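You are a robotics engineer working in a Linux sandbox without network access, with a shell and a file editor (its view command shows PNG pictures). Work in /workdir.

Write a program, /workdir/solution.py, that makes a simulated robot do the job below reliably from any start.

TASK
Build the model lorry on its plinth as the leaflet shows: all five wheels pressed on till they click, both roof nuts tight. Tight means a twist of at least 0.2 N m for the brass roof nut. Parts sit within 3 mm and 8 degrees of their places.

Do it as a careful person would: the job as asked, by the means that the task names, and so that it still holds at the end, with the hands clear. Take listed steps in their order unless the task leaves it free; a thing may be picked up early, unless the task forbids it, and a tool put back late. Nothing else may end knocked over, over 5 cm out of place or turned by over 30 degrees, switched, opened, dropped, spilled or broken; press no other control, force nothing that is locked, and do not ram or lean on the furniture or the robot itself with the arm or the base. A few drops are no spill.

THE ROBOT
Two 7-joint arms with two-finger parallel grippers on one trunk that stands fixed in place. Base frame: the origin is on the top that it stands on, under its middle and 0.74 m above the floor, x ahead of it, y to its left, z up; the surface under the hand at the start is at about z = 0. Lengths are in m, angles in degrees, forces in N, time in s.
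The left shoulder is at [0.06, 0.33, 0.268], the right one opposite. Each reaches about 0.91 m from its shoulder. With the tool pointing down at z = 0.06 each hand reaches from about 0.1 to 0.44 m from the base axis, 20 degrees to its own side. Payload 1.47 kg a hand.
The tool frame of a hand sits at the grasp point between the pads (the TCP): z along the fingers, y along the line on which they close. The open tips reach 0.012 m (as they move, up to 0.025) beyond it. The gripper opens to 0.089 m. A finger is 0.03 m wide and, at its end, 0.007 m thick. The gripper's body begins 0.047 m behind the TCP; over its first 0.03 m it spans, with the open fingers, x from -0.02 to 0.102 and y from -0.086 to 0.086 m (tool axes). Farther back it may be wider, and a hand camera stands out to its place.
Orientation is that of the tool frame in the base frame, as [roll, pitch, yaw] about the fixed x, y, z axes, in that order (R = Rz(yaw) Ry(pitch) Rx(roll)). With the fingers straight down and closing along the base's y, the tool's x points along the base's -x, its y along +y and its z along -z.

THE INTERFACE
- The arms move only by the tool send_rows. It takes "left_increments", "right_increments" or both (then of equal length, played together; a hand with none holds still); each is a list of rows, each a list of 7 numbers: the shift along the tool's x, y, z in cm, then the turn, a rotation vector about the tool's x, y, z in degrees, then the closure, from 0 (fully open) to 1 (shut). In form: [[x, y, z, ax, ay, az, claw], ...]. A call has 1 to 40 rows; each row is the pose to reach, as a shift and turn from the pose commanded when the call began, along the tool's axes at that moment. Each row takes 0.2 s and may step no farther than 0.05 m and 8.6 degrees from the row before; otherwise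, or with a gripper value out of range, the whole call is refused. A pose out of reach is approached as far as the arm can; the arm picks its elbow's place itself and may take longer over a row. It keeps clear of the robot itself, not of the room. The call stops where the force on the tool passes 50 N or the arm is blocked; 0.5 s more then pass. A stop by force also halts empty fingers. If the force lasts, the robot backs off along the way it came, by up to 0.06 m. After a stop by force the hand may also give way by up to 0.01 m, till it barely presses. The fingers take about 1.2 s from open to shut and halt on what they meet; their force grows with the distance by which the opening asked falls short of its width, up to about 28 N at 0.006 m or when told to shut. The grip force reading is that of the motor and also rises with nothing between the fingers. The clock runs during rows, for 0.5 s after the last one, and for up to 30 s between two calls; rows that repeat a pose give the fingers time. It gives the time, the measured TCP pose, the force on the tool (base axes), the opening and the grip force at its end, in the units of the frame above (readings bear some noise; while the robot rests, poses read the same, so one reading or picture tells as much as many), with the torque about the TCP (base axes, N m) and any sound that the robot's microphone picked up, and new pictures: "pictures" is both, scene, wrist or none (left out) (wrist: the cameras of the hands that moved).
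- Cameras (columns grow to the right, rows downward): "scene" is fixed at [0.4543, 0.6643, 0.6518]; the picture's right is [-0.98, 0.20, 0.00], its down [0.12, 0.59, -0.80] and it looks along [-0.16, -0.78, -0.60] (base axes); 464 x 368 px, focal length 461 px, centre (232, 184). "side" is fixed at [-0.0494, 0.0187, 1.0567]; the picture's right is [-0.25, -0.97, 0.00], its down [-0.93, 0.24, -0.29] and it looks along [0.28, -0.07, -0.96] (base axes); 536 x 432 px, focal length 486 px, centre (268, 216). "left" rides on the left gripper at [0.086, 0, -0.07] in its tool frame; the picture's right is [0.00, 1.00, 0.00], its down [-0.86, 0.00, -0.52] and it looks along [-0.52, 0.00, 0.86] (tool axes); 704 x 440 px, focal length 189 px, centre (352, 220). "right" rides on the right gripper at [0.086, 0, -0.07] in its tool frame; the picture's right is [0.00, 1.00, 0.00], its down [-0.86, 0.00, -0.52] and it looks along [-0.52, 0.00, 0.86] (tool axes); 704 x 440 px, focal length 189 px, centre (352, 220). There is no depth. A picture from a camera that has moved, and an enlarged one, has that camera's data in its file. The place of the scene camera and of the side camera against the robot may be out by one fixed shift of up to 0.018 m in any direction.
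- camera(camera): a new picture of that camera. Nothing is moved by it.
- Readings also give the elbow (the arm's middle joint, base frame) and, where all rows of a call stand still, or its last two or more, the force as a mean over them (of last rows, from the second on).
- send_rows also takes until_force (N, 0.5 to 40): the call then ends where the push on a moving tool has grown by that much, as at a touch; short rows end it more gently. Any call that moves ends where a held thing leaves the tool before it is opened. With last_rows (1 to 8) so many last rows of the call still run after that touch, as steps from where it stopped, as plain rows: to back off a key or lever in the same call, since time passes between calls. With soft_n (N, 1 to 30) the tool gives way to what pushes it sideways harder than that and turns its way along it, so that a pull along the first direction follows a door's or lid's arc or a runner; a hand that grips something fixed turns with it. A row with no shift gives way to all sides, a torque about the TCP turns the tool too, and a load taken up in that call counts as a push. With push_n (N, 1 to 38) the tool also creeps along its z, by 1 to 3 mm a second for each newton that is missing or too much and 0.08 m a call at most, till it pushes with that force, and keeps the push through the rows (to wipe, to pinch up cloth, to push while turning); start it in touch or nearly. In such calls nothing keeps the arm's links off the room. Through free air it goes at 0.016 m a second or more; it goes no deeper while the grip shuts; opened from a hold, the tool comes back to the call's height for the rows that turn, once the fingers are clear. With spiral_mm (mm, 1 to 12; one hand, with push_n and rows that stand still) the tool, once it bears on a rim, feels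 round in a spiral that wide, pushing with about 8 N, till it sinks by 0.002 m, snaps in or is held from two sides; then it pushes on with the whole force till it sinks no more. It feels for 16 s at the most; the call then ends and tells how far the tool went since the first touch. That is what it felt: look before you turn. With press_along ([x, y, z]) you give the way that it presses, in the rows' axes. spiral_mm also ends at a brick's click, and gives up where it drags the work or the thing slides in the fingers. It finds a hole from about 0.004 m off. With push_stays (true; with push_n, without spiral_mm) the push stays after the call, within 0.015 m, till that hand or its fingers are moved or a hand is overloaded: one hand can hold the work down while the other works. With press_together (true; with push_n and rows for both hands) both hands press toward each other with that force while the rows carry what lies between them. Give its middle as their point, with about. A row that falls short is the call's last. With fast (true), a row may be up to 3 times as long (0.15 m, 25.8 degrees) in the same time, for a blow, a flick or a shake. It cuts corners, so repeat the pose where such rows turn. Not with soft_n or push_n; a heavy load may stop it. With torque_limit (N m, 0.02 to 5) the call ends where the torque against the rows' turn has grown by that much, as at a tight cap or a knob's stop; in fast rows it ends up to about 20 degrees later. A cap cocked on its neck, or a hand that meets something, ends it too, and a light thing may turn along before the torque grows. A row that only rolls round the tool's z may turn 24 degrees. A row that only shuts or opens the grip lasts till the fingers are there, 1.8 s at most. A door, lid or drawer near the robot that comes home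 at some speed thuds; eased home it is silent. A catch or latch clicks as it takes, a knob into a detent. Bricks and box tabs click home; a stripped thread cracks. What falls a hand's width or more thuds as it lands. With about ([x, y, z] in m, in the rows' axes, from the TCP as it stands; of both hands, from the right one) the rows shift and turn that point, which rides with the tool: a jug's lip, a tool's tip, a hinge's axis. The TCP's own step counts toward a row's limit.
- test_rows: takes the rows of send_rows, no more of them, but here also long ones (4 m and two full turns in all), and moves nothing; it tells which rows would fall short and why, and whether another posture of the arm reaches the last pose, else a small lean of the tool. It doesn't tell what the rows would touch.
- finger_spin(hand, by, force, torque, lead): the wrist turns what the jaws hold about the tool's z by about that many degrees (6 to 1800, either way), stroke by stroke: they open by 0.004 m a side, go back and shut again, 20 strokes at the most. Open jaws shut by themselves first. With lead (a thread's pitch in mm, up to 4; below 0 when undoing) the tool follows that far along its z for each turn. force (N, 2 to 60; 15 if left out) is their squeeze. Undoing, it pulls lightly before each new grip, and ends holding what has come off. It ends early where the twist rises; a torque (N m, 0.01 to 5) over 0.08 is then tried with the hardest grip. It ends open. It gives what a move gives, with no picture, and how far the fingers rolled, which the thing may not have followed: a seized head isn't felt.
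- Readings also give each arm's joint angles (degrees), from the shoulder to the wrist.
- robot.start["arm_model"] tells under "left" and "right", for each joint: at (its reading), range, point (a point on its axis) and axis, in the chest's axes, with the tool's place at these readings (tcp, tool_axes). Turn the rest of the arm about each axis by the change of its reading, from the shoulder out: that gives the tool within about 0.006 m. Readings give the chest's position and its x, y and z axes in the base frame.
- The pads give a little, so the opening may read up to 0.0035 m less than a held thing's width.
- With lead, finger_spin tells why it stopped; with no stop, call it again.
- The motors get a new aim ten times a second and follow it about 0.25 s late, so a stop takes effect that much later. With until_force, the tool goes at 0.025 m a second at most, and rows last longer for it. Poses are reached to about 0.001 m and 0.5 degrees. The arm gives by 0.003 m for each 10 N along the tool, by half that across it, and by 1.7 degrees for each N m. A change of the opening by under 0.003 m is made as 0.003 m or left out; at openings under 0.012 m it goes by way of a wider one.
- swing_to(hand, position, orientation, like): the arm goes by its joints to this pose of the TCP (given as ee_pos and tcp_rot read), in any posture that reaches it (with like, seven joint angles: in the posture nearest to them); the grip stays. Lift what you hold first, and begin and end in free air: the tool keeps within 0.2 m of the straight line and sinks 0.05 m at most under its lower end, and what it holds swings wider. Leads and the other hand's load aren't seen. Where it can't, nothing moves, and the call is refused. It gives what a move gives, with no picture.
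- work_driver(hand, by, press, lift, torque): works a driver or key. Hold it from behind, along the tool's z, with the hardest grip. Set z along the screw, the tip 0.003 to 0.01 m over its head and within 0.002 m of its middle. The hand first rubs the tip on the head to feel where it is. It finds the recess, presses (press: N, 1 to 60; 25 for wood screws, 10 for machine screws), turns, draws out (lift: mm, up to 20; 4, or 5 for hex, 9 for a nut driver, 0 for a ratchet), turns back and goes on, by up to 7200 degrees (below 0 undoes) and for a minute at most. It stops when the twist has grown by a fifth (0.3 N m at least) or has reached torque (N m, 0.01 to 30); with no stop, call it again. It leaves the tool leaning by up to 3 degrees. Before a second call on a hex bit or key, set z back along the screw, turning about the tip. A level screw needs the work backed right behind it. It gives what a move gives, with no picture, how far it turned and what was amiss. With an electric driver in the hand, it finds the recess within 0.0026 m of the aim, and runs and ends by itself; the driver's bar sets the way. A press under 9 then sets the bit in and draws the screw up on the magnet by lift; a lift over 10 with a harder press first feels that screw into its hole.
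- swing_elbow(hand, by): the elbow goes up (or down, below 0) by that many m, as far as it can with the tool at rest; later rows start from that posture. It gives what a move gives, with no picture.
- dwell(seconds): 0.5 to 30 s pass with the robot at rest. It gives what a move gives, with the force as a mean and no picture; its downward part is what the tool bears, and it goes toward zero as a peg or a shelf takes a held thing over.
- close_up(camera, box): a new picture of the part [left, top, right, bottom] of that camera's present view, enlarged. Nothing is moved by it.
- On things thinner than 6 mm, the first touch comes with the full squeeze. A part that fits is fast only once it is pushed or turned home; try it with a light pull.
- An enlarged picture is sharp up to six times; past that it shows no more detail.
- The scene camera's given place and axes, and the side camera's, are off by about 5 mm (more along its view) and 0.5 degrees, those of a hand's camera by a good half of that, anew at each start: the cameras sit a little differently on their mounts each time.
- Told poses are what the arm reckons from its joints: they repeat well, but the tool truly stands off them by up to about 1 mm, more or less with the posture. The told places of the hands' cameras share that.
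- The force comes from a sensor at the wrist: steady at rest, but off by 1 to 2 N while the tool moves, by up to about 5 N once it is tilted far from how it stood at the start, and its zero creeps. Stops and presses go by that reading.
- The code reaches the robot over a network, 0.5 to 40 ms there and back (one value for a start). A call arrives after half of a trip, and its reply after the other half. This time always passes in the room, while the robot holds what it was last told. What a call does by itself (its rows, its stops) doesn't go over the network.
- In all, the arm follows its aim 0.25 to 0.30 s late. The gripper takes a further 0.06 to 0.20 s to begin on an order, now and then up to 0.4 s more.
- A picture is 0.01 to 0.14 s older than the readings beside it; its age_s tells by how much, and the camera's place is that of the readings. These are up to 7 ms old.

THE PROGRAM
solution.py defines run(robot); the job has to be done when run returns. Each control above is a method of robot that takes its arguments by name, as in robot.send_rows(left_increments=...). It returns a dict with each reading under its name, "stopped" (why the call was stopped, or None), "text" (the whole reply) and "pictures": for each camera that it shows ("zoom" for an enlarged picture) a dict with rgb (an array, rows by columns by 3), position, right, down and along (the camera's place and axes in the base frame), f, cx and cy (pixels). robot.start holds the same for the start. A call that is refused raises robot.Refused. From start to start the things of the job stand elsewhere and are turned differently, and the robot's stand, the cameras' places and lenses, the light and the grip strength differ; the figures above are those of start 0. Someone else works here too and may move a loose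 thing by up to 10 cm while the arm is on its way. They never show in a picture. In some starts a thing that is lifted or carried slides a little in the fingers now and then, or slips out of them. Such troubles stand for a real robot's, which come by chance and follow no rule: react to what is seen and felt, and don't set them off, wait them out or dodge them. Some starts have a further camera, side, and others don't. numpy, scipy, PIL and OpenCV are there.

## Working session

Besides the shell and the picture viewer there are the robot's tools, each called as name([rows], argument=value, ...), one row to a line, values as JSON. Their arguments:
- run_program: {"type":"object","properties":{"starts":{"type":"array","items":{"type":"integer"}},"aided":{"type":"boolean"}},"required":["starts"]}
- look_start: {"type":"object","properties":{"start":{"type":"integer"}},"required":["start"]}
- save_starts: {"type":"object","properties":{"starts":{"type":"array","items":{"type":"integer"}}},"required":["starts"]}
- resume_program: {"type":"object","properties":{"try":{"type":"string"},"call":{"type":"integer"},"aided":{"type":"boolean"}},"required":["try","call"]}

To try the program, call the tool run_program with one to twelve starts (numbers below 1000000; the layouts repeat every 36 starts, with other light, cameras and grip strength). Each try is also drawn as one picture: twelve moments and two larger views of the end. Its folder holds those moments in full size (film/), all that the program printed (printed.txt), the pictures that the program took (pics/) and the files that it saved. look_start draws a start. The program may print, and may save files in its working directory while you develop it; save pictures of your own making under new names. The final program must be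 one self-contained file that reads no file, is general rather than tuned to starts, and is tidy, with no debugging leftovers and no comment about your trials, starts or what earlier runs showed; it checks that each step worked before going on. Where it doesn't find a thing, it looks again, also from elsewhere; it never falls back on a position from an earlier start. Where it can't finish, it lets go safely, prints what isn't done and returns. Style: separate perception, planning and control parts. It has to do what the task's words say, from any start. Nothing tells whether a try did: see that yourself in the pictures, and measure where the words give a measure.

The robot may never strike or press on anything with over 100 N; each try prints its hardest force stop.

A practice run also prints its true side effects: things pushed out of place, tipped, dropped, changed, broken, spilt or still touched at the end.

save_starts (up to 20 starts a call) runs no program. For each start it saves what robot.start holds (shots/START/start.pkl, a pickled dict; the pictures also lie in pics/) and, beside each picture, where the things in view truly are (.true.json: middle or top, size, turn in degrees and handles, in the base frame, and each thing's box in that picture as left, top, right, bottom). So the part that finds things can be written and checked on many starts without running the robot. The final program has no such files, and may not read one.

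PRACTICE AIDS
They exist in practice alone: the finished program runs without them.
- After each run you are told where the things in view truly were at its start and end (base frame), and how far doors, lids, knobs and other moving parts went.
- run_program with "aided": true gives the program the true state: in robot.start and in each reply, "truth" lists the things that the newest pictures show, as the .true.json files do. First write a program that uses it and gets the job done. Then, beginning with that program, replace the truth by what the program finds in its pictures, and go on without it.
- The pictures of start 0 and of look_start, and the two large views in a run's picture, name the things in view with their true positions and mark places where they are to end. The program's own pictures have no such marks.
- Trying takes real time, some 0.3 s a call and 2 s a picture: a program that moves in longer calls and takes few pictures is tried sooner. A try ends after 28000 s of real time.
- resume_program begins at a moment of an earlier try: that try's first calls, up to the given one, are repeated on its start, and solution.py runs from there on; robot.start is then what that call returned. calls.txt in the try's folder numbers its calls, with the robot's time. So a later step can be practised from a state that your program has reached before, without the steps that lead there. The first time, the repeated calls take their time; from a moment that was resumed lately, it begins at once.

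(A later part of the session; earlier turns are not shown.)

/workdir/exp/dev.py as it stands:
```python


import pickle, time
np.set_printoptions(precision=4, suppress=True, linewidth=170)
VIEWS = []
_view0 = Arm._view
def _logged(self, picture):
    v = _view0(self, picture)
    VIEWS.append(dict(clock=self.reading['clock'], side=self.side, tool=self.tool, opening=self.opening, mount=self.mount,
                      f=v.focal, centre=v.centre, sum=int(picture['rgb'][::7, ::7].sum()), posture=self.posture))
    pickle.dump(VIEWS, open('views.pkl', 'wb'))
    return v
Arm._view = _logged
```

View /workdir/v/m.png

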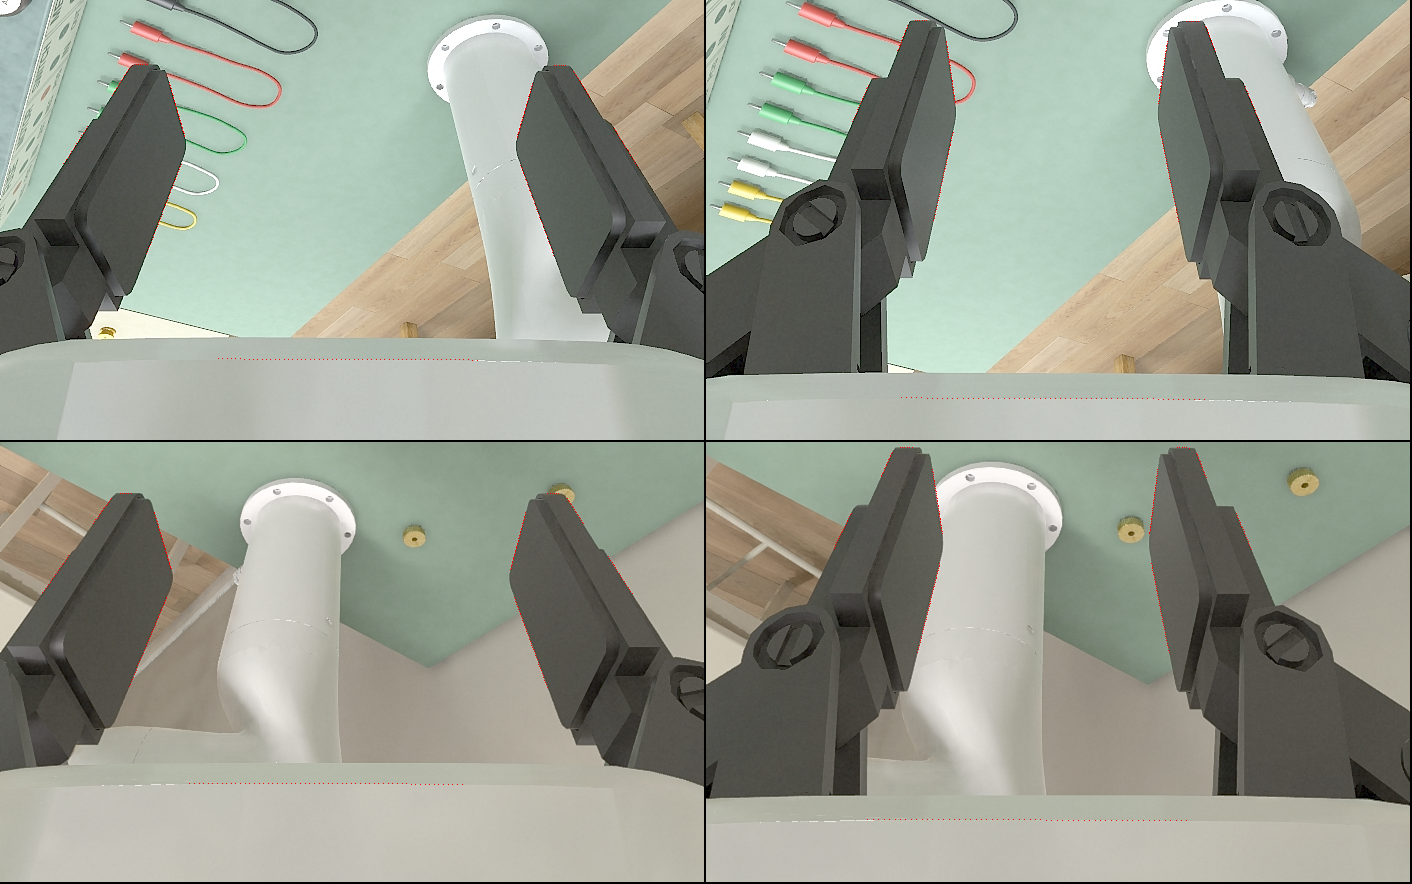

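```bash
cd /workdir && ls . src exp runs && cat mk.sh && wc -l src/*.py
```

```text
.:
exp
lab.py
mk.sh
mont.py
off.py
pics
runs
shots
solution.py
src
start0
v

exp:
H.pkl
X0.pkl
X36.pkl
Xr.pkl
base.py
cal1.py
cal2.py
cal3.py
cal5.pkl
d1.py
d2.py
d3.py
d4.py
dev.py
dims.py
e1.py
e2.py
e3.py
e4.py
e5.py
e6.py
e7.py
k0.py
k1.py
m1.py
m2.py
m3.py
m4.py
m5.py
m6.py
m7.py
m8.py
m9.py
s1.py
s2.py
s3.py
top.py

runs:
003_start0
004_start0
005_start0
006_start0
007_start0
008_start0
009_start0
010_start0
011_start0
012_start10
012_start2
012_start21
012_start27
012_start4
012_start9
013_start0
014_start36

src:
a_geometry.py
b1_shapes.py
b2_robot.py
b3_kit.py
c1_edges.py
c2_search.py
c3_room.py
d1_kinematics.py
e1_control.py
#!/bin/bash
# build: src/*.py in order; with an argument, that experiment file is appended (it may redefine run)
cd /workdir; (cat src/*.py; [ -n "$1" ] && cat exp/dev.py $@) > solution.py; python -c "import solution"
  238 src/a_geometry.py
  139 src/b1_shapes.py
   27 src/b2_robot.py
   33 src/b3_kit.py
  158 src/c1_edges.py
   54 src/c2_search.py
   31 src/c3_room.py
   56 src/d1_kinematics.py
   90 src/e1_control.py
  826 total
```

```bash
cd /workdir && cat src/a_geometry.py src/b1_shapes.py
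```

```text
"""Builds the model lorry shown on the leaflet with a two-armed robot.

The file is laid out as: geometry, the kit, perception, planning, control and the job itself.
Lengths are in metres and angles in radians, except in the kit's drawings, which are in millimetres.
"""
import itertools
from dataclasses import dataclass, field
from functools import cached_property

import cv2
import numpy as np
from scipy import ndimage
from scipy.optimize import least_squares
from scipy.spatial.transform import Rotation

# ======================================================================================
# Geometry
# ======================================================================================

MM = 1e-3
DEG = np.pi / 180
X, Y, Z = np.eye(3)


def pose(position=(0, 0, 0), rotation=np.eye(3)):
    matrix = np.eye(4)
    matrix[:3, :3] = rotation
    matrix[:3, 3] = position
    return matrix


def turn(axis, angle):
    return Rotation.from_rotvec(np.multiply(axis, angle)).as_matrix()


def straighten(matrix):
    """The rotation nearest to a matrix of rounded figures."""
    left, _, right = np.linalg.svd(matrix)
    return left @ right


def from_twist(twist):
    """The pose for a shift and a rotation vector."""
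    return pose(twist[:3], Rotation.from_rotvec(twist[3:]).as_matrix())


def to_twist(matrix):
    return np.r_[matrix[:3, 3], Rotation.from_matrix(matrix[:3, :3]).as_rotvec()]


def inverse(matrix):
    return pose(-matrix[:3, :3].T @ matrix[:3, 3], matrix[:3, :3].T)


def carry(matrix, points):
    """Points of a frame, told in the frame in which that one has the given pose."""
    return np.asarray(points, float) @ matrix[:3, :3].T + matrix[:3, 3]


def shifted(matrix, offset):
    return pose(matrix[:3, 3] + offset, matrix[:3, :3])


def unit(vectors):
    return vectors / np.maximum(np.linalg.norm(vectors, axis=-1, keepdims=True), 1e-12)


def gap(first, second):
    """Distance and angle between two poses."""
    twist = to_twist(inverse(first) @ second)
    return np.linalg.norm(twist[:3]), np.linalg.norm(twist[3:])


def heading(matrix):
    return np.arctan2(matrix[1, 0], matrix[0, 0])


def wrap(angle):
    return (angle + np.pi) % (2 * np.pi) - np.pi


def hand_down(yaw, lean=0.0):
    """Tool axes with the fingers down and the camera toward yaw; lean swings the fingers away from it."""
    return turn(Z, yaw) @ np.diag([1.0, -1.0, -1.0]) @ turn(Y, -lean)


def _box_distance(excess):
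    return (np.linalg.norm(np.maximum(excess, 0), axis=1) + np.minimum(excess.max(1), 0)).min(initial=np.inf)


class Shape:
    """A rigid thing as the edges that a camera sees on it and the solids that hide them.

    It is drawn in millimetres from boxes and rods along the axes of its own frame.
    """

    def __init__(self, spacing=1.5):
        self.spacing = spacing * MM
        self.points = np.zeros((0, 3))
        self.tangents = np.zeros((0, 3))
        self.boxes = []
        self.rods = []

    def _edge(self, points, tangents):
        self.points = np.vstack([self.points, points])
        self.tangents = np.vstack([self.tangents, np.broadcast_to(tangents, points.shape)])

    def _fractions(self, length):
        count = max(2, int(length / self.spacing))
        return (np.arange(count)[:, None] + 0.5) / count

    def line(self, start, end, trim=0.0):
        start, end = np.multiply(start, MM), np.multiply(end, MM)
        along = unit(end - start)
        start, end = start + trim * MM * along, end - trim * MM * along
        self._edge(start + self._fractions(np.linalg.norm(end - start)) * (end - start), along)

    def ring(self, centre, radius, axis=2):
        count = max(10, int(2 * np.pi * radius * MM / self.spacing))
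        angle = (np.arange(count)[:, None] + 0.5) * 2 * np.pi / count
        u, v = np.eye(3)[(axis + 1) % 3], np.eye(3)[(axis + 2) % 3]
        self._edge((centre + radius * (np.cos(angle) * u + np.sin(angle) * v)) * MM,
                   np.cos(angle) * v - np.sin(angle) * u)

    def solid(self, xs, ys, zs):
        self.boxes.append(np.sort([xs, ys, zs]).T * MM)

    def box(self, xs, ys, zs, bevel=0.0, trim=1.0):
        self.solid(xs, ys, zs)
        spans = np.sort([xs, ys, zs]).astype(float)
        for axis, i, j in itertools.product(range(3), (0, 1), (0, 1)):
            u, v = (axis + 1) % 3, (axis + 2) % 3
            if np.ptp(spans[axis]) < 2 * trim + 1:
                continue
            for cut_u, cut_v in {(bevel, 0.0), (0.0, bevel)}:
                ends = np.zeros((2, 3))
                ends[:, axis] = spans[axis]
                ends[:, u] = spans[u, i] + cut_u * (1 - 2 * i)
                ends[:, v] = spans[v, j] + cut_v * (1 - 2 * j)
                self.line(*ends, trim)

    def rod(self, centre, radius, span, axis=2, rims=(True, True)):
        """A cylinder about the line through centre along an axis, between two coordinates on it."""
        self.rods.append((np.multiply(centre, MM), radius * MM, np.sort(span) * MM, axis))
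        for level, drawn in zip(span, rims):
            if drawn:
                self.ring(np.where(np.arange(3) == axis, level, centre), radius, axis)

    @cached_property
    def hulls(self):
        """The corners of each solid, a rod taken as a prism."""
        hulls = [np.array(list(itertools.product(*box.T))) for box in self.boxes]
        angle = np.arange(16)[:, None] * np.pi / 8
        for centre, radius, span, axis in self.rods:
            u, v, along = np.roll(np.eye(3), -axis - 1, 0)
            rim = centre * (1 - along) + radius * (np.cos(angle) * u + np.sin(angle) * v)
            hulls.append(np.vstack([rim + level * along for level in span]))
        return hulls

    @cached_property
    def corners(self):
        return np.vstack(self.hulls)

    @cached_property
    def middle(self):
        return (self.corners.min(0) + self.corners.max(0)) / 2

    @cached_property
    def radius(self):
        return np.linalg.norm(self.corners - self.middle, axis=1).max()

    @cached_property
    def surface(self):
        """Points spread over the solids' surfaces."""
        def steps(low, high):
            return np.linspace(low, high, int((high - low) / (3.5 * MM)) + 2)

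        points = []
        for low, high in self.boxes:
            lattice = np.array(list(itertools.product(*map(steps, low, high))))
            points.append(lattice[((lattice == low) | (lattice == high)).any(1)])
        for centre, radius, span, axis in self.rods:
            u, v, along = np.roll(np.eye(3), -axis - 1, 0)
            angle = np.linspace(0, 2 * np.pi, 8 + int(radius / (0.7 * MM)), endpoint=False)[:, None]
            rim = np.cos(angle) * u + np.sin(angle) * v
            rings = [(radius, level) for level in steps(*span)] + list(itertools.product(steps(0, radius)[:-1], span))
            points += [centre * (1 - along) + size * rim + level * along for size, level in rings]
        return np.vstack(points)

    def distance(self, points):
        """How near the points come to the solids; below zero, how deep they go in."""
        nearest = np.inf
        for low, high in self.boxes:
            nearest = min(nearest, _box_distance(np.maximum(low - points, points - high)))
        for centre, radius, span, axis in self.rods:
            radial = np.linalg.norm(np.delete(points - centre, axis, 1), axis=1) - radius
            axial = np.maximum(span[0] - points[:, axis], points[:, axis] - span[1])
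            nearest = min(nearest, _box_distance(np.c_[radial, axial]))
        return nearest

    def outline(self, eye):
        """All edge points and their tangents for an eye, the rods' flanks included."""
        points, tangents = [self.points], [self.tangents]
        for centre, radius, span, axis in self.rods:
            along = np.eye(3)[axis]
            toward = (eye - centre) * (1 - along)
            distance = np.linalg.norm(toward)
            if distance < 1.5 * radius:
                continue
            toward, cos = toward / distance, radius / distance
            spine = centre * (1 - along) + (span[0] + self._fractions(np.ptp(span)) * np.ptp(span)) * along
            for side in (-1, 1):
                points.append(spine + radius * (cos * toward + side * np.sqrt(1 - cos**2) * np.cross(along, toward)))
                tangents.append(np.broadcast_to(along, spine.shape))
        return np.vstack(points), np.vstack(tangents)

    def hides(self, points, eye, skin=0.15 * MM):
        """Which points the solids, pared by a skin, hide from the eye."""
        rays = eye - points
        rays = np.where(np.abs(rays) < 1e-9, 1e-9, rays)
        hidden = np.zeros(len(points), bool)
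        for low, high in self.boxes:
            a, b = (low + skin - points) / rays, (high - skin - points) / rays
            enter, leave = np.minimum(a, b).max(1), np.maximum(a, b).min(1)
            hidden |= (leave > np.maximum(enter, 0)) & (enter < 1)
        for centre, radius, span, axis in self.rods:
            across = [(axis + 1) % 3, (axis + 2) % 3]
            start, ray = (points - centre)[:, across], rays[:, across]
            square = (ray**2).sum(1)
            middle = -(start * ray).sum(1) / square
            spread = middle**2 - ((start**2).sum(1) - (radius - skin) ** 2) / square
            half = np.sqrt(np.maximum(spread, 0))
            a = (span[0] + skin - points[:, axis]) / rays[:, axis]
            b = (span[1] - skin - points[:, axis]) / rays[:, axis]
            enter = np.maximum(middle - half, np.minimum(a, b))
            leave = np.minimum(middle + half, np.maximum(a, b))
            hidden |= (leave > np.maximum(enter, 0)) & (enter < 1)
        return hidden


# ======================================================================================
# The kit
# ======================================================================================
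# The chassis frame lies in the middle of the deck's top, x toward the tail.

PITCH = 12.7
DECK = 56 * MM
AXLES = (-82.9, 70.1)
AXLE_LEVEL = -11
DECK_PINS = ((-109.5, -12.7), (-109.5, 12.7), (-94, 0), (-72, 0), (-11, -11), (-11, 11), (45.5, 0), (81.5, 0))
PILLARS = ((-27, -26), (-27, 26))


def grid(count):
    return (np.arange(count) - (count - 1) / 2) * PITCH


def draw_chassis():
    shape = Shape(2.0)
    shape.box((-116, 116), (-31.75, 31.75), (-17, 0))
    shape.box((-128, 128), (-55, 55), (-56, -42.6), trim=4)
    for x, y in itertools.product(grid(18), grid(5)):
        shape.ring((x, y, 0), 2.03)
    for x, y in DECK_PINS:
        shape.rod((x, y, 0), 2, (0, 10), rims=(False, False))
    shape.box((-61.35, -59.85), (-25.4, 25.4), (0, 27.7), trim=2)
    shape.rod((-44, 0, 0), 3.25, (0, 32))
    shape.rod((-44, 0, 0), 2, (32, 40), rims=(False, False))
    for x, y in PILLARS:
        shape.rod((x, y, 0), 4.45, (0, 65.7))
        shape.rod((x, y, 0), 2.9, (65.7, 76), rims=(False, False))
    for x, side in itertools.product(AXLES, (-1, 1)):
        shape.rod((x, 0, AXLE_LEVEL), 4.85, (side * 31.75, side * 34.7), axis=1)
        shape.rod((x, 0, AXLE_LEVEL), 2, (side * 34.7, side * 48.5), axis=1, rims=(False, False))
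    return shape


def draw_wheel():
    shape = Shape(1.0)
    shape.rod((0, 0, 0), 21.6, (-4.7, 4.7), axis=1)
    shape.rod((0, 0, 0), 19.6, (-6.5, 6.5), axis=1)
    for side, radius in itertools.product((-1, 1), (15.55, 4.45, 2.75)):
        shape.ring((0, side * 6.5, 0), radius, axis=1)
    return shape


def draw_clockwork():
    shape = Shape(1.0)
    shape.box((-16.9, 16.9), (-16.9, 16.9), (22.4, 24), trim=3)
    shape.box((-16.9, 16.9), (-16.9, 16.9), (0, 1.6), trim=3)
    shape.rod((0, 0, 0), 13, (1.6, 22.4), rims=(False, False))
    shape.rod((0, 0, 0), 2.5, (24, 35.3))
    shape.ring((0, 0, 37), 1.2)
    for side in (-1, 1):
        shape.ring((side * 11, 0, 24), 2.5)
    return shape


def draw_radiator():
    shape = Shape(1.0)
    shape.box((-5.45, 5.45), (-22, 22), (0, 38), bevel=0.83, trim=1.5)
    shape.rod((0, 0, 0), 3.15, (38, 41.8))
    return shape


def draw_bonnet():
    shape = Shape(1.0)
    shape.box((-19.5, 19.5), (-20, 20), (29.5, 31))
    for side in (-1, 1):
        shape.box((-19.5, 19.5), (side * 18.5, side * 20), (0, 29.5))
    for x, y in itertools.product(grid(3), grid(3)):
        shape.ring((x, y, 31), 2.1 if x or y else 3.2)
    return shape


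def draw_steering_wheel():
    shape = Shape(1.0)
    shape.rod((0, 0, 0), 13, (0, 9))
    for radius in (10.2, 6.45, 2.75):
        shape.ring((0, 0, 9), radius)
    return shape


def draw_seat():
    shape = Shape(1.0)
    shape.box((-12, 12), (-19, 19), (0, 16), bevel=1.28, trim=2)
    shape.box((5.1, 12), (-19, 19), (14, 40.3), bevel=1.28, trim=2)
    for side in (-1, 1):
        shape.ring((-2.9, side * 11, 16), 2.95)
    return shape


def draw_bed():
    shape = Shape(1.2)
    shape.box((-50.9, 50.9), (-28.45, 28.45), (0, 11.9))
    shape.box((-50.1, -48.5), (-25.3, 25.3), (11.9, 50), trim=2)
    for side in (-1, 1):
        for x, y in ((side * 18, 0), (-31.4, side * 23), (19.4, side * 23), (44, side * 12.7)):
            shape.ring((x, y, 11.9), 2.6)
    return shape


def draw_board(columns):
    half = columns * PITCH / 2
    shape = Shape(1.0)
    shape.box((-half, half), (-0.75, 0.75), (0, 25.3), trim=2.5)
    for side in (-1, 1):
        shape.rod((side * (half - PITCH), 0, 0), 3.3, (0, 23.6))
        shape.rod((side * (half - PITCH), 0, 0), 2, (-10, 0), rims=(False, False))
        for x, z in itertools.product(grid(columns), 12.7 + grid(2)):
            shape.ring((x, side * 0.75, z), 2.1, axis=1)
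    return shape


def draw_roof():
    shape = Shape(1.2)
    shape.box((-38.1, 38.1), (-28, 28), (8.5, 10))
    for side in (-1, 1):
        shape.box((-38.1, 38.1), (side * 26.5, side * 28), (0, 8.5))
        shape.ring((side * 26, 0, 10), 3.4)
    for x, y in itertools.product(grid(6), grid(4)):
        shape.ring((x, y, 10), 2.05)
    return shape


def draw_nut():
    shape = Shape(0.8)
    shape.rod((0, 0, 0), 12.1, (3, 13))
    shape.rod((0, 0, 0), 6, (0, 3), rims=(False, False))
    shape.ring((0, 0, 13), 3.25)
    return shape


def draw_rack(half_x, half_y, height):
    shape = Shape(1.5)
    shape.box((-half_x, half_x), (-half_y, half_y), (0, height), trim=3)
    return shape
```

```bash
cd /workdir && cat src/b2_robot.py src/b3_kit.py src/c1_edges.py src/c2_search.py src/c3_room.py
```

```text
# ======================================================================================
# The robot's build
# ======================================================================================

FULL_OPENING = 88.7 * MM
CAMERA = pose((0.086, 0, -0.07), turn(Y, -31.15 * DEG) @ turn(Z, 90 * DEG))


def tip_reach(opening):
    """How far the fingertips stand beyond the TCP: they swing on links."""
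    return np.sqrt(0.055**2 - (opening / 2 - 0.0089) ** 2) - 0.030


def draw_hand(opening):
    half, tip = opening / 2 / MM, tip_reach(opening) / MM
    shape = Shape()
    for side in (-1, 1):
        shape.solid((-15, 15), (side * half, side * (half + 7)), (tip - 38, tip))
        shape.solid((-8, 8), (side * half, side * (half + 13)), (tip - 40, tip - 8))
        shape.solid((-13.5, 13.5), (side * half, side * (half + 19)), (tip - 52, tip - 38))
        shape.solid((-9, 9), (0, side * (54 + 0.72 * half)), (-90, tip - 62))
        shape.solid((-9, 9), (side * half, side * (half + 40)), (tip - 66, tip - 46))
    shape.solid((-22, 30), (-52, 52), (-150, -47))
    shape.solid((-55, 38), (-38, 38), (-200, -78))
    return shape


# ======================================================================================
# The parts
# ======================================================================================

@dataclass(eq=False)
class Kind:
    name: str
    shape: Shape
    slots: tuple = ()


@dataclass(eq=False)
class Thing:
    kind: Kind
    pose: np.ndarray


CHASSIS = Kind("chassis", draw_chassis())
WHEEL = Kind("wheel", draw_wheel())
CLOCKWORK = Kind("clockwork unit", draw_clockwork())
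RADIATOR = Kind("radiator", draw_radiator())
BONNET = Kind("bonnet", draw_bonnet())
STEERING_WHEEL = Kind("steering wheel", draw_steering_wheel())
SEAT = Kind("seat", draw_seat())
BED = Kind("load bed", draw_bed())
TAILBOARD = Kind("tailboard", draw_board(4))
SIDEBOARD = Kind("sideboard", draw_board(6))
ROOF = Kind("roof", draw_roof())
NUT = Kind("nut", draw_nut())
WHEEL_RACK = Kind("wheel rack", draw_rack(68, 39.5, 12))
BOARD_RACK = Kind("board rack", draw_rack(45.5, 49.5, 16))


# ======================================================================================
# Perception
# ======================================================================================

class View:
    """A picture with the pose of its camera (x right, y down, z along) and the things that block it."""

    def __init__(self, rgb, camera, focal, centre, blockers=()):
        self.rgb = rgb
        self.camera = camera
        self.focal = focal
        self.centre = np.asarray(centre, float)
        self.blockers = list(blockers)
        self.size = np.array(rgb.shape[1::-1])
        self.tone = np.log(rgb.astype(np.float32) + 25)

    def project(self, points):
        local = carry(inverse(self.camera), points)
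        depth = np.maximum(local[..., 2:], 1e-3)
        return self.centre + self.focal * local[..., :2] / depth

    def inside(self, pixels, border=0):
        return ((pixels >= border) & (pixels <= self.size - 1 - border)).all(-1)

    def rays(self, pixels):
        flat = (np.asarray(pixels, float) - self.centre) / self.focal
        return np.concatenate([flat, np.ones(flat.shape[:-1] + (1,))], -1) @ self.camera[:3, :3].T

    def on_level(self, pixels, height):
        rays = self.rays(pixels)
        return self.camera[:3, 3] + rays * (height - self.camera[2, 3]) / np.minimum(rays[..., 2:], -1e-6)

    def pixel_size(self, point):
        return carry(inverse(self.camera), point)[2] / self.focal

    @cached_property
    def against_table(self):
        """How each pixel differs from the green table top in hue, in richness and in light."""
        tone = np.log(cv2.GaussianBlur(self.rgb.astype(np.float32), (0, 0), 1.0) + 4)
        light = tone[..., 1]
        tint = light[..., None] - tone[..., ::2]
        samples, levels = tint[::3, ::3].reshape(-1, 2), light[::3, ::3].ravel()
        greenish = (samples.sum(1) > 0.24) & (levels > 3.4)
        green = np.array([0.21, 0.17])
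        for width in (0.1, 0.07, 0.05, 0.04, 0.04):
            weights = greenish * np.exp(-0.5 * ((samples - green) ** 2).sum(1) / width**2) + 1e-12
            green = weights @ samples / weights.sum()
        tint = tint - green
        return tint @ unit(green[::-1] * [1, -1]), tint @ unit(green), light - weights @ levels / weights.sum()

    @cached_property
    def bare(self):
        """Which pixels show the bare table top."""
        hue, richness, light = self.against_table
        stray = np.hypot(hue / 0.075, richness / np.where(richness > 0, 0.16, 0.11))
        return ndimage.binary_opening((stray < 1) & (light > -1.2) & (light < 0.55), np.ones((3, 3)))

    def open_table(self):
        """The wide, even stretches of bare table top: no look-alike with an edge round it counts."""
        hue, _, light = self.against_table
        even = (np.abs(hue) < 0.05) & (ndimage.gaussian_gradient_magnitude(light, 0.8) < 0.035)
        labels, _ = ndimage.label(ndimage.binary_opening(self.bare & even, np.ones((3, 3))))
        return ndimage.binary_dilation((labels > 0) & (np.bincount(labels.ravel())[labels] > 2500)) & self.bare

    def silhouette(self, shape, where, shrink=1):
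        """The pixels that a shape covers, in a picture made smaller by a whole factor."""
        canvas = np.zeros((self.size[::-1] + shrink - 1) // shrink, np.uint8)
        pixels = np.clip(self.project(carry(where, shape.corners)) / shrink, -4000, 4000)
        for hull in np.split(np.rint(pixels * 16).astype(np.int32), np.cumsum([len(h) for h in shape.hulls])[:-1]):
            cv2.fillConvexPoly(canvas, cv2.convexHull(hull), 1, shift=4)
        return canvas.astype(bool)

    def blocked(self, points):
        hidden = np.zeros(len(points), bool)
        for shape, where, skin in self.blockers:
            back = inverse(where)
            hidden |= shape.hides(carry(back, points), carry(back, self.camera[:3, 3]), skin)
        return hidden

    def edges(self, shape, where):
        """The visible edge points of a shape (own frame), their pixels and their normals in the picture."""
        eye = carry(inverse(where), self.camera[:3, 3])
        points, tangents = shape.outline(eye)
        steep = np.abs((unit(eye - points) * tangents).sum(1)) > 0.97
        keep = self.inside(self.project(carry(where, points)), 3) & ~steep
        points, tangents = points[keep], tangents[keep]
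        keep = ~shape.hides(points, eye) & ~self.blocked(carry(where, points))
        points, tangents = points[keep], tangents[keep]
        pixels = self.project(carry(where, points))
        along = unit(self.project(carry(where, points + 0.1 * MM * tangents)) - pixels)
        return points, pixels, along[:, ::-1] * [1, -1]

    def contrast(self, pixels, normals, reach):
        """The steps in colour met along each normal within reach pixels: offsets and strengths (0 to 1)."""
        offsets = np.arange(-reach - 4, reach + 5)
        along = normals[:, ::-1] * [-1, 1]
        profile = 0
        for slide in (-1.5, 0, 1.5):
            spots = (pixels + slide * along)[:, None] + offsets[:, None] * normals[:, None]
            profile = profile + cv2.remap(self.tone, spots.astype(np.float32), None, cv2.INTER_LINEAR,
                                          borderMode=cv2.BORDER_REPLICATE) / 3
        slope = np.linalg.norm(ndimage.gaussian_filter1d(profile, 0.9, axis=1, order=1), axis=2)[:, 3:-3]
        before, middle, after = slope[:, :-2], slope[:, 1:-1], slope[:, 2:]
        peak = (middle >= before) & (middle > after)
        nudge = 0.5 * (before - after) / np.minimum(before - 2 * middle + after, -1e-9)
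        return offsets[4:-4] + np.where(peak, nudge, 0), np.where(peak, middle**2 / (middle**2 + 0.04**2), 0)


@dataclass
class Fit:
    """A fitted pose, the share of the shape's edges that the pictures bear out, and their number."""
    pose: np.ndarray
    support: float
    count: int


def fit_edges(shape, guess, views, spread, reach, axes=np.eye(3)):
    """Fit a shape's pose to the edges in some views.

    spread tells how far the pose may be off the guess, as shifts along the axes and turns about them;
    reach is how far from the guess edges are sought.
    """
    whiten = np.kron(np.eye(2), axes.T @ guess[:3, :3]) / np.maximum(spread, 1e-6)[:, None]
    prior = whiten.T @ whiten
    where, support, count = guess, 0.0, 0
    for narrowing in (1.0, 0.4, 0.0):
        rows = []
        for view in views:
            points, pixels, normals = view.edges(shape, where)
            if len(points):
                width = max(narrowing * reach / view.pixel_size(carry(where, points.mean(0))), 2.5)
                rows.append((view, points, pixels, normals, width))
        if not rows:
            return Fit(guess, 0.0, 0)
        window = int(max(row[-1] for row in rows)) + 1
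        offsets, strengths, slopes, widths = [], [], [], []
        for view, points, pixels, normals, width in rows:
            offset, strength = view.contrast(pixels, normals, window)
            moved = [view.project(carry(where @ from_twist(step), points)) for step in 1e-5 * np.eye(6)]
            slopes.append(((np.array(moved) - pixels) * normals).sum(2).T / 1e-5)
            offsets.append(offset)
            strengths.append(strength)
            widths.append(np.full(len(points), width))
        offsets, strengths, slopes, widths = map(np.concatenate, (offsets, strengths, slopes, widths))
        so_far, step, index = to_twist(inverse(guess) @ where), np.zeros(6), np.arange(len(slopes))
        for shrink in np.geomspace(0.6, 0.25, 8):
            sigma = np.maximum(widths * shrink, 0.8)
            misses = offsets - (slopes @ step)[:, None]
            votes = strengths * np.exp(-0.5 * (misses / sigma[:, None]) ** 2)
            best = votes.argmax(1)
            weights = votes[index, best] / (2 * sigma) ** 2
            pull = slopes.T * weights
            step = np.linalg.solve(pull @ slopes + prior, pull @ offsets[index, best] - prior @ so_far)
        where = where @ from_twist(step)
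        support, count = float(votes.max(1).mean()), len(votes)
    return Fit(where, support, count)


ON_TABLE = np.array([5 * MM, 5 * MM, 0.1 * MM, 0, 0, 6 * DEG])


def find_patches(view, known):
    """The patches in a view that stand free on the table and are none of the known things."""
    foreign = ~view.bare
    for shape, where in known:
        margin = 1 + 2 * int(np.ceil(4 * MM / max(view.pixel_size(where[:3, 3]), 0.1 * MM)))
        foreign &= cv2.dilate(view.silhouette(shape, where).astype(np.uint8), np.ones((margin, margin))) == 0
    labels, _ = ndimage.label(ndimage.binary_opening(foreign, np.ones((3, 3))))
    sizes = np.bincount(labels.ravel())
    return [labels == label for label in np.flatnonzero(sizes >= 20) if label]


def centroid(mask):
    moments = cv2.moments(mask.astype(np.uint8))
    return np.array([moments["m10"], moments["m01"]]) / max(moments["m00"], 1)


def overlap(first, second):
    return np.count_nonzero(first & second) / max(np.count_nonzero(first | second), 1)


def match_outline(view, patch, shape, rest, shrink=3):
    """The places and turns on the table at which a shape, resting in a given way, covers a patch best."""
    small = patch[::shrink, ::shrink]
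    middle = carry(rest, shape.middle)
    spot = view.on_level(centroid(patch), middle[2])
    yaws = np.linspace(0, 2 * np.pi, int(np.clip(shape.radius / MM, 24, 120)), endpoint=False)
    poses, scores = [], []
    for yaw in yaws:
        where = pose(spot, turn(Z, yaw)) @ pose(-middle) @ rest
        drawn = view.silhouette(shape, where, shrink)
        if not 0.3 < drawn.sum() / max(small.sum(), 1) < 3:
            return []
        poses.append(shifted(where, spot - view.on_level(centroid(drawn) * shrink, middle[2])))
        scores.append(overlap(view.silhouette(shape, poses[-1], shrink), small))
    scores = np.array(scores)
    peaks = (scores >= ndimage.maximum_filter1d(scores, len(yaws) // 8, mode="wrap")) & (scores > 0.5)
    return [poses[index] for index in np.argsort(-scores) if peaks[index]][:4]


def recognise(view, patch, choices):
    """The thing, out of some kinds and their ways of resting, that best explains a patch, and its score."""
    patch = ndimage.binary_fill_holes(patch)
    ranked = []
    for kind, rest in choices:
        for guess in match_outline(view, patch, kind.shape, rest):
            fit = fit_edges(kind.shape, guess, [view], ON_TABLE * [1, 1, 1, 1, 1, 2], 4 * MM)
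            cover = overlap(view.silhouette(kind.shape, fit.pose), patch)
            ranked.append((fit.support * cover**2, Thing(kind, fit.pose), fit.support, cover))
    return sorted(ranked, key=lambda entry: -entry[0])


class Room:
    """What stands round the kit, as a map of heights that every glimpse of bare table cuts down."""

    CELL = 0.0125
    CORNER = np.array([-0.45, -1.25, 0.0])
    CELLS = (120, 184, 72)
    TALLEST = 0.28

    def __init__(self):
        self.spots = self.CORNER + np.moveaxis(np.indices(self.CELLS[:2] + (1,)), 0, -1)[:, :, 0] * self.CELL
        self.heights = np.full(self.CELLS[:2], self.TALLEST)
        self.field = None

    def carve(self, view):
        bare = view.open_table().astype(np.uint8)
        for level in np.arange(0, self.TALLEST, self.CELL):
            points = self.spots + level * Z
            pixels = view.project(points).astype(np.float32)
            seen = cv2.remap(bare, pixels, None, cv2.INTER_NEAREST) > 0
            seen &= unit(points - view.camera[:3, 3])[..., 2] < -0.4
            self.heights[seen] = np.minimum(self.heights[seen], level)

    def top(self):
        """The table top's cells, and those behind it where the robot stands; beyond them are the walls."""
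        labels, _ = ndimage.label(self.heights == 0)
        sizes = np.bincount(labels.ravel())
        cells = np.argwhere((labels > 0) & (sizes[labels] > 60))
        cells = np.vstack([cells, cells * [0, 1]])[:, ::-1].astype(np.int32)
        return cv2.fillConvexPoly(np.zeros(self.CELLS[:2], np.uint8), cv2.convexHull(cells), 1) > 0
```

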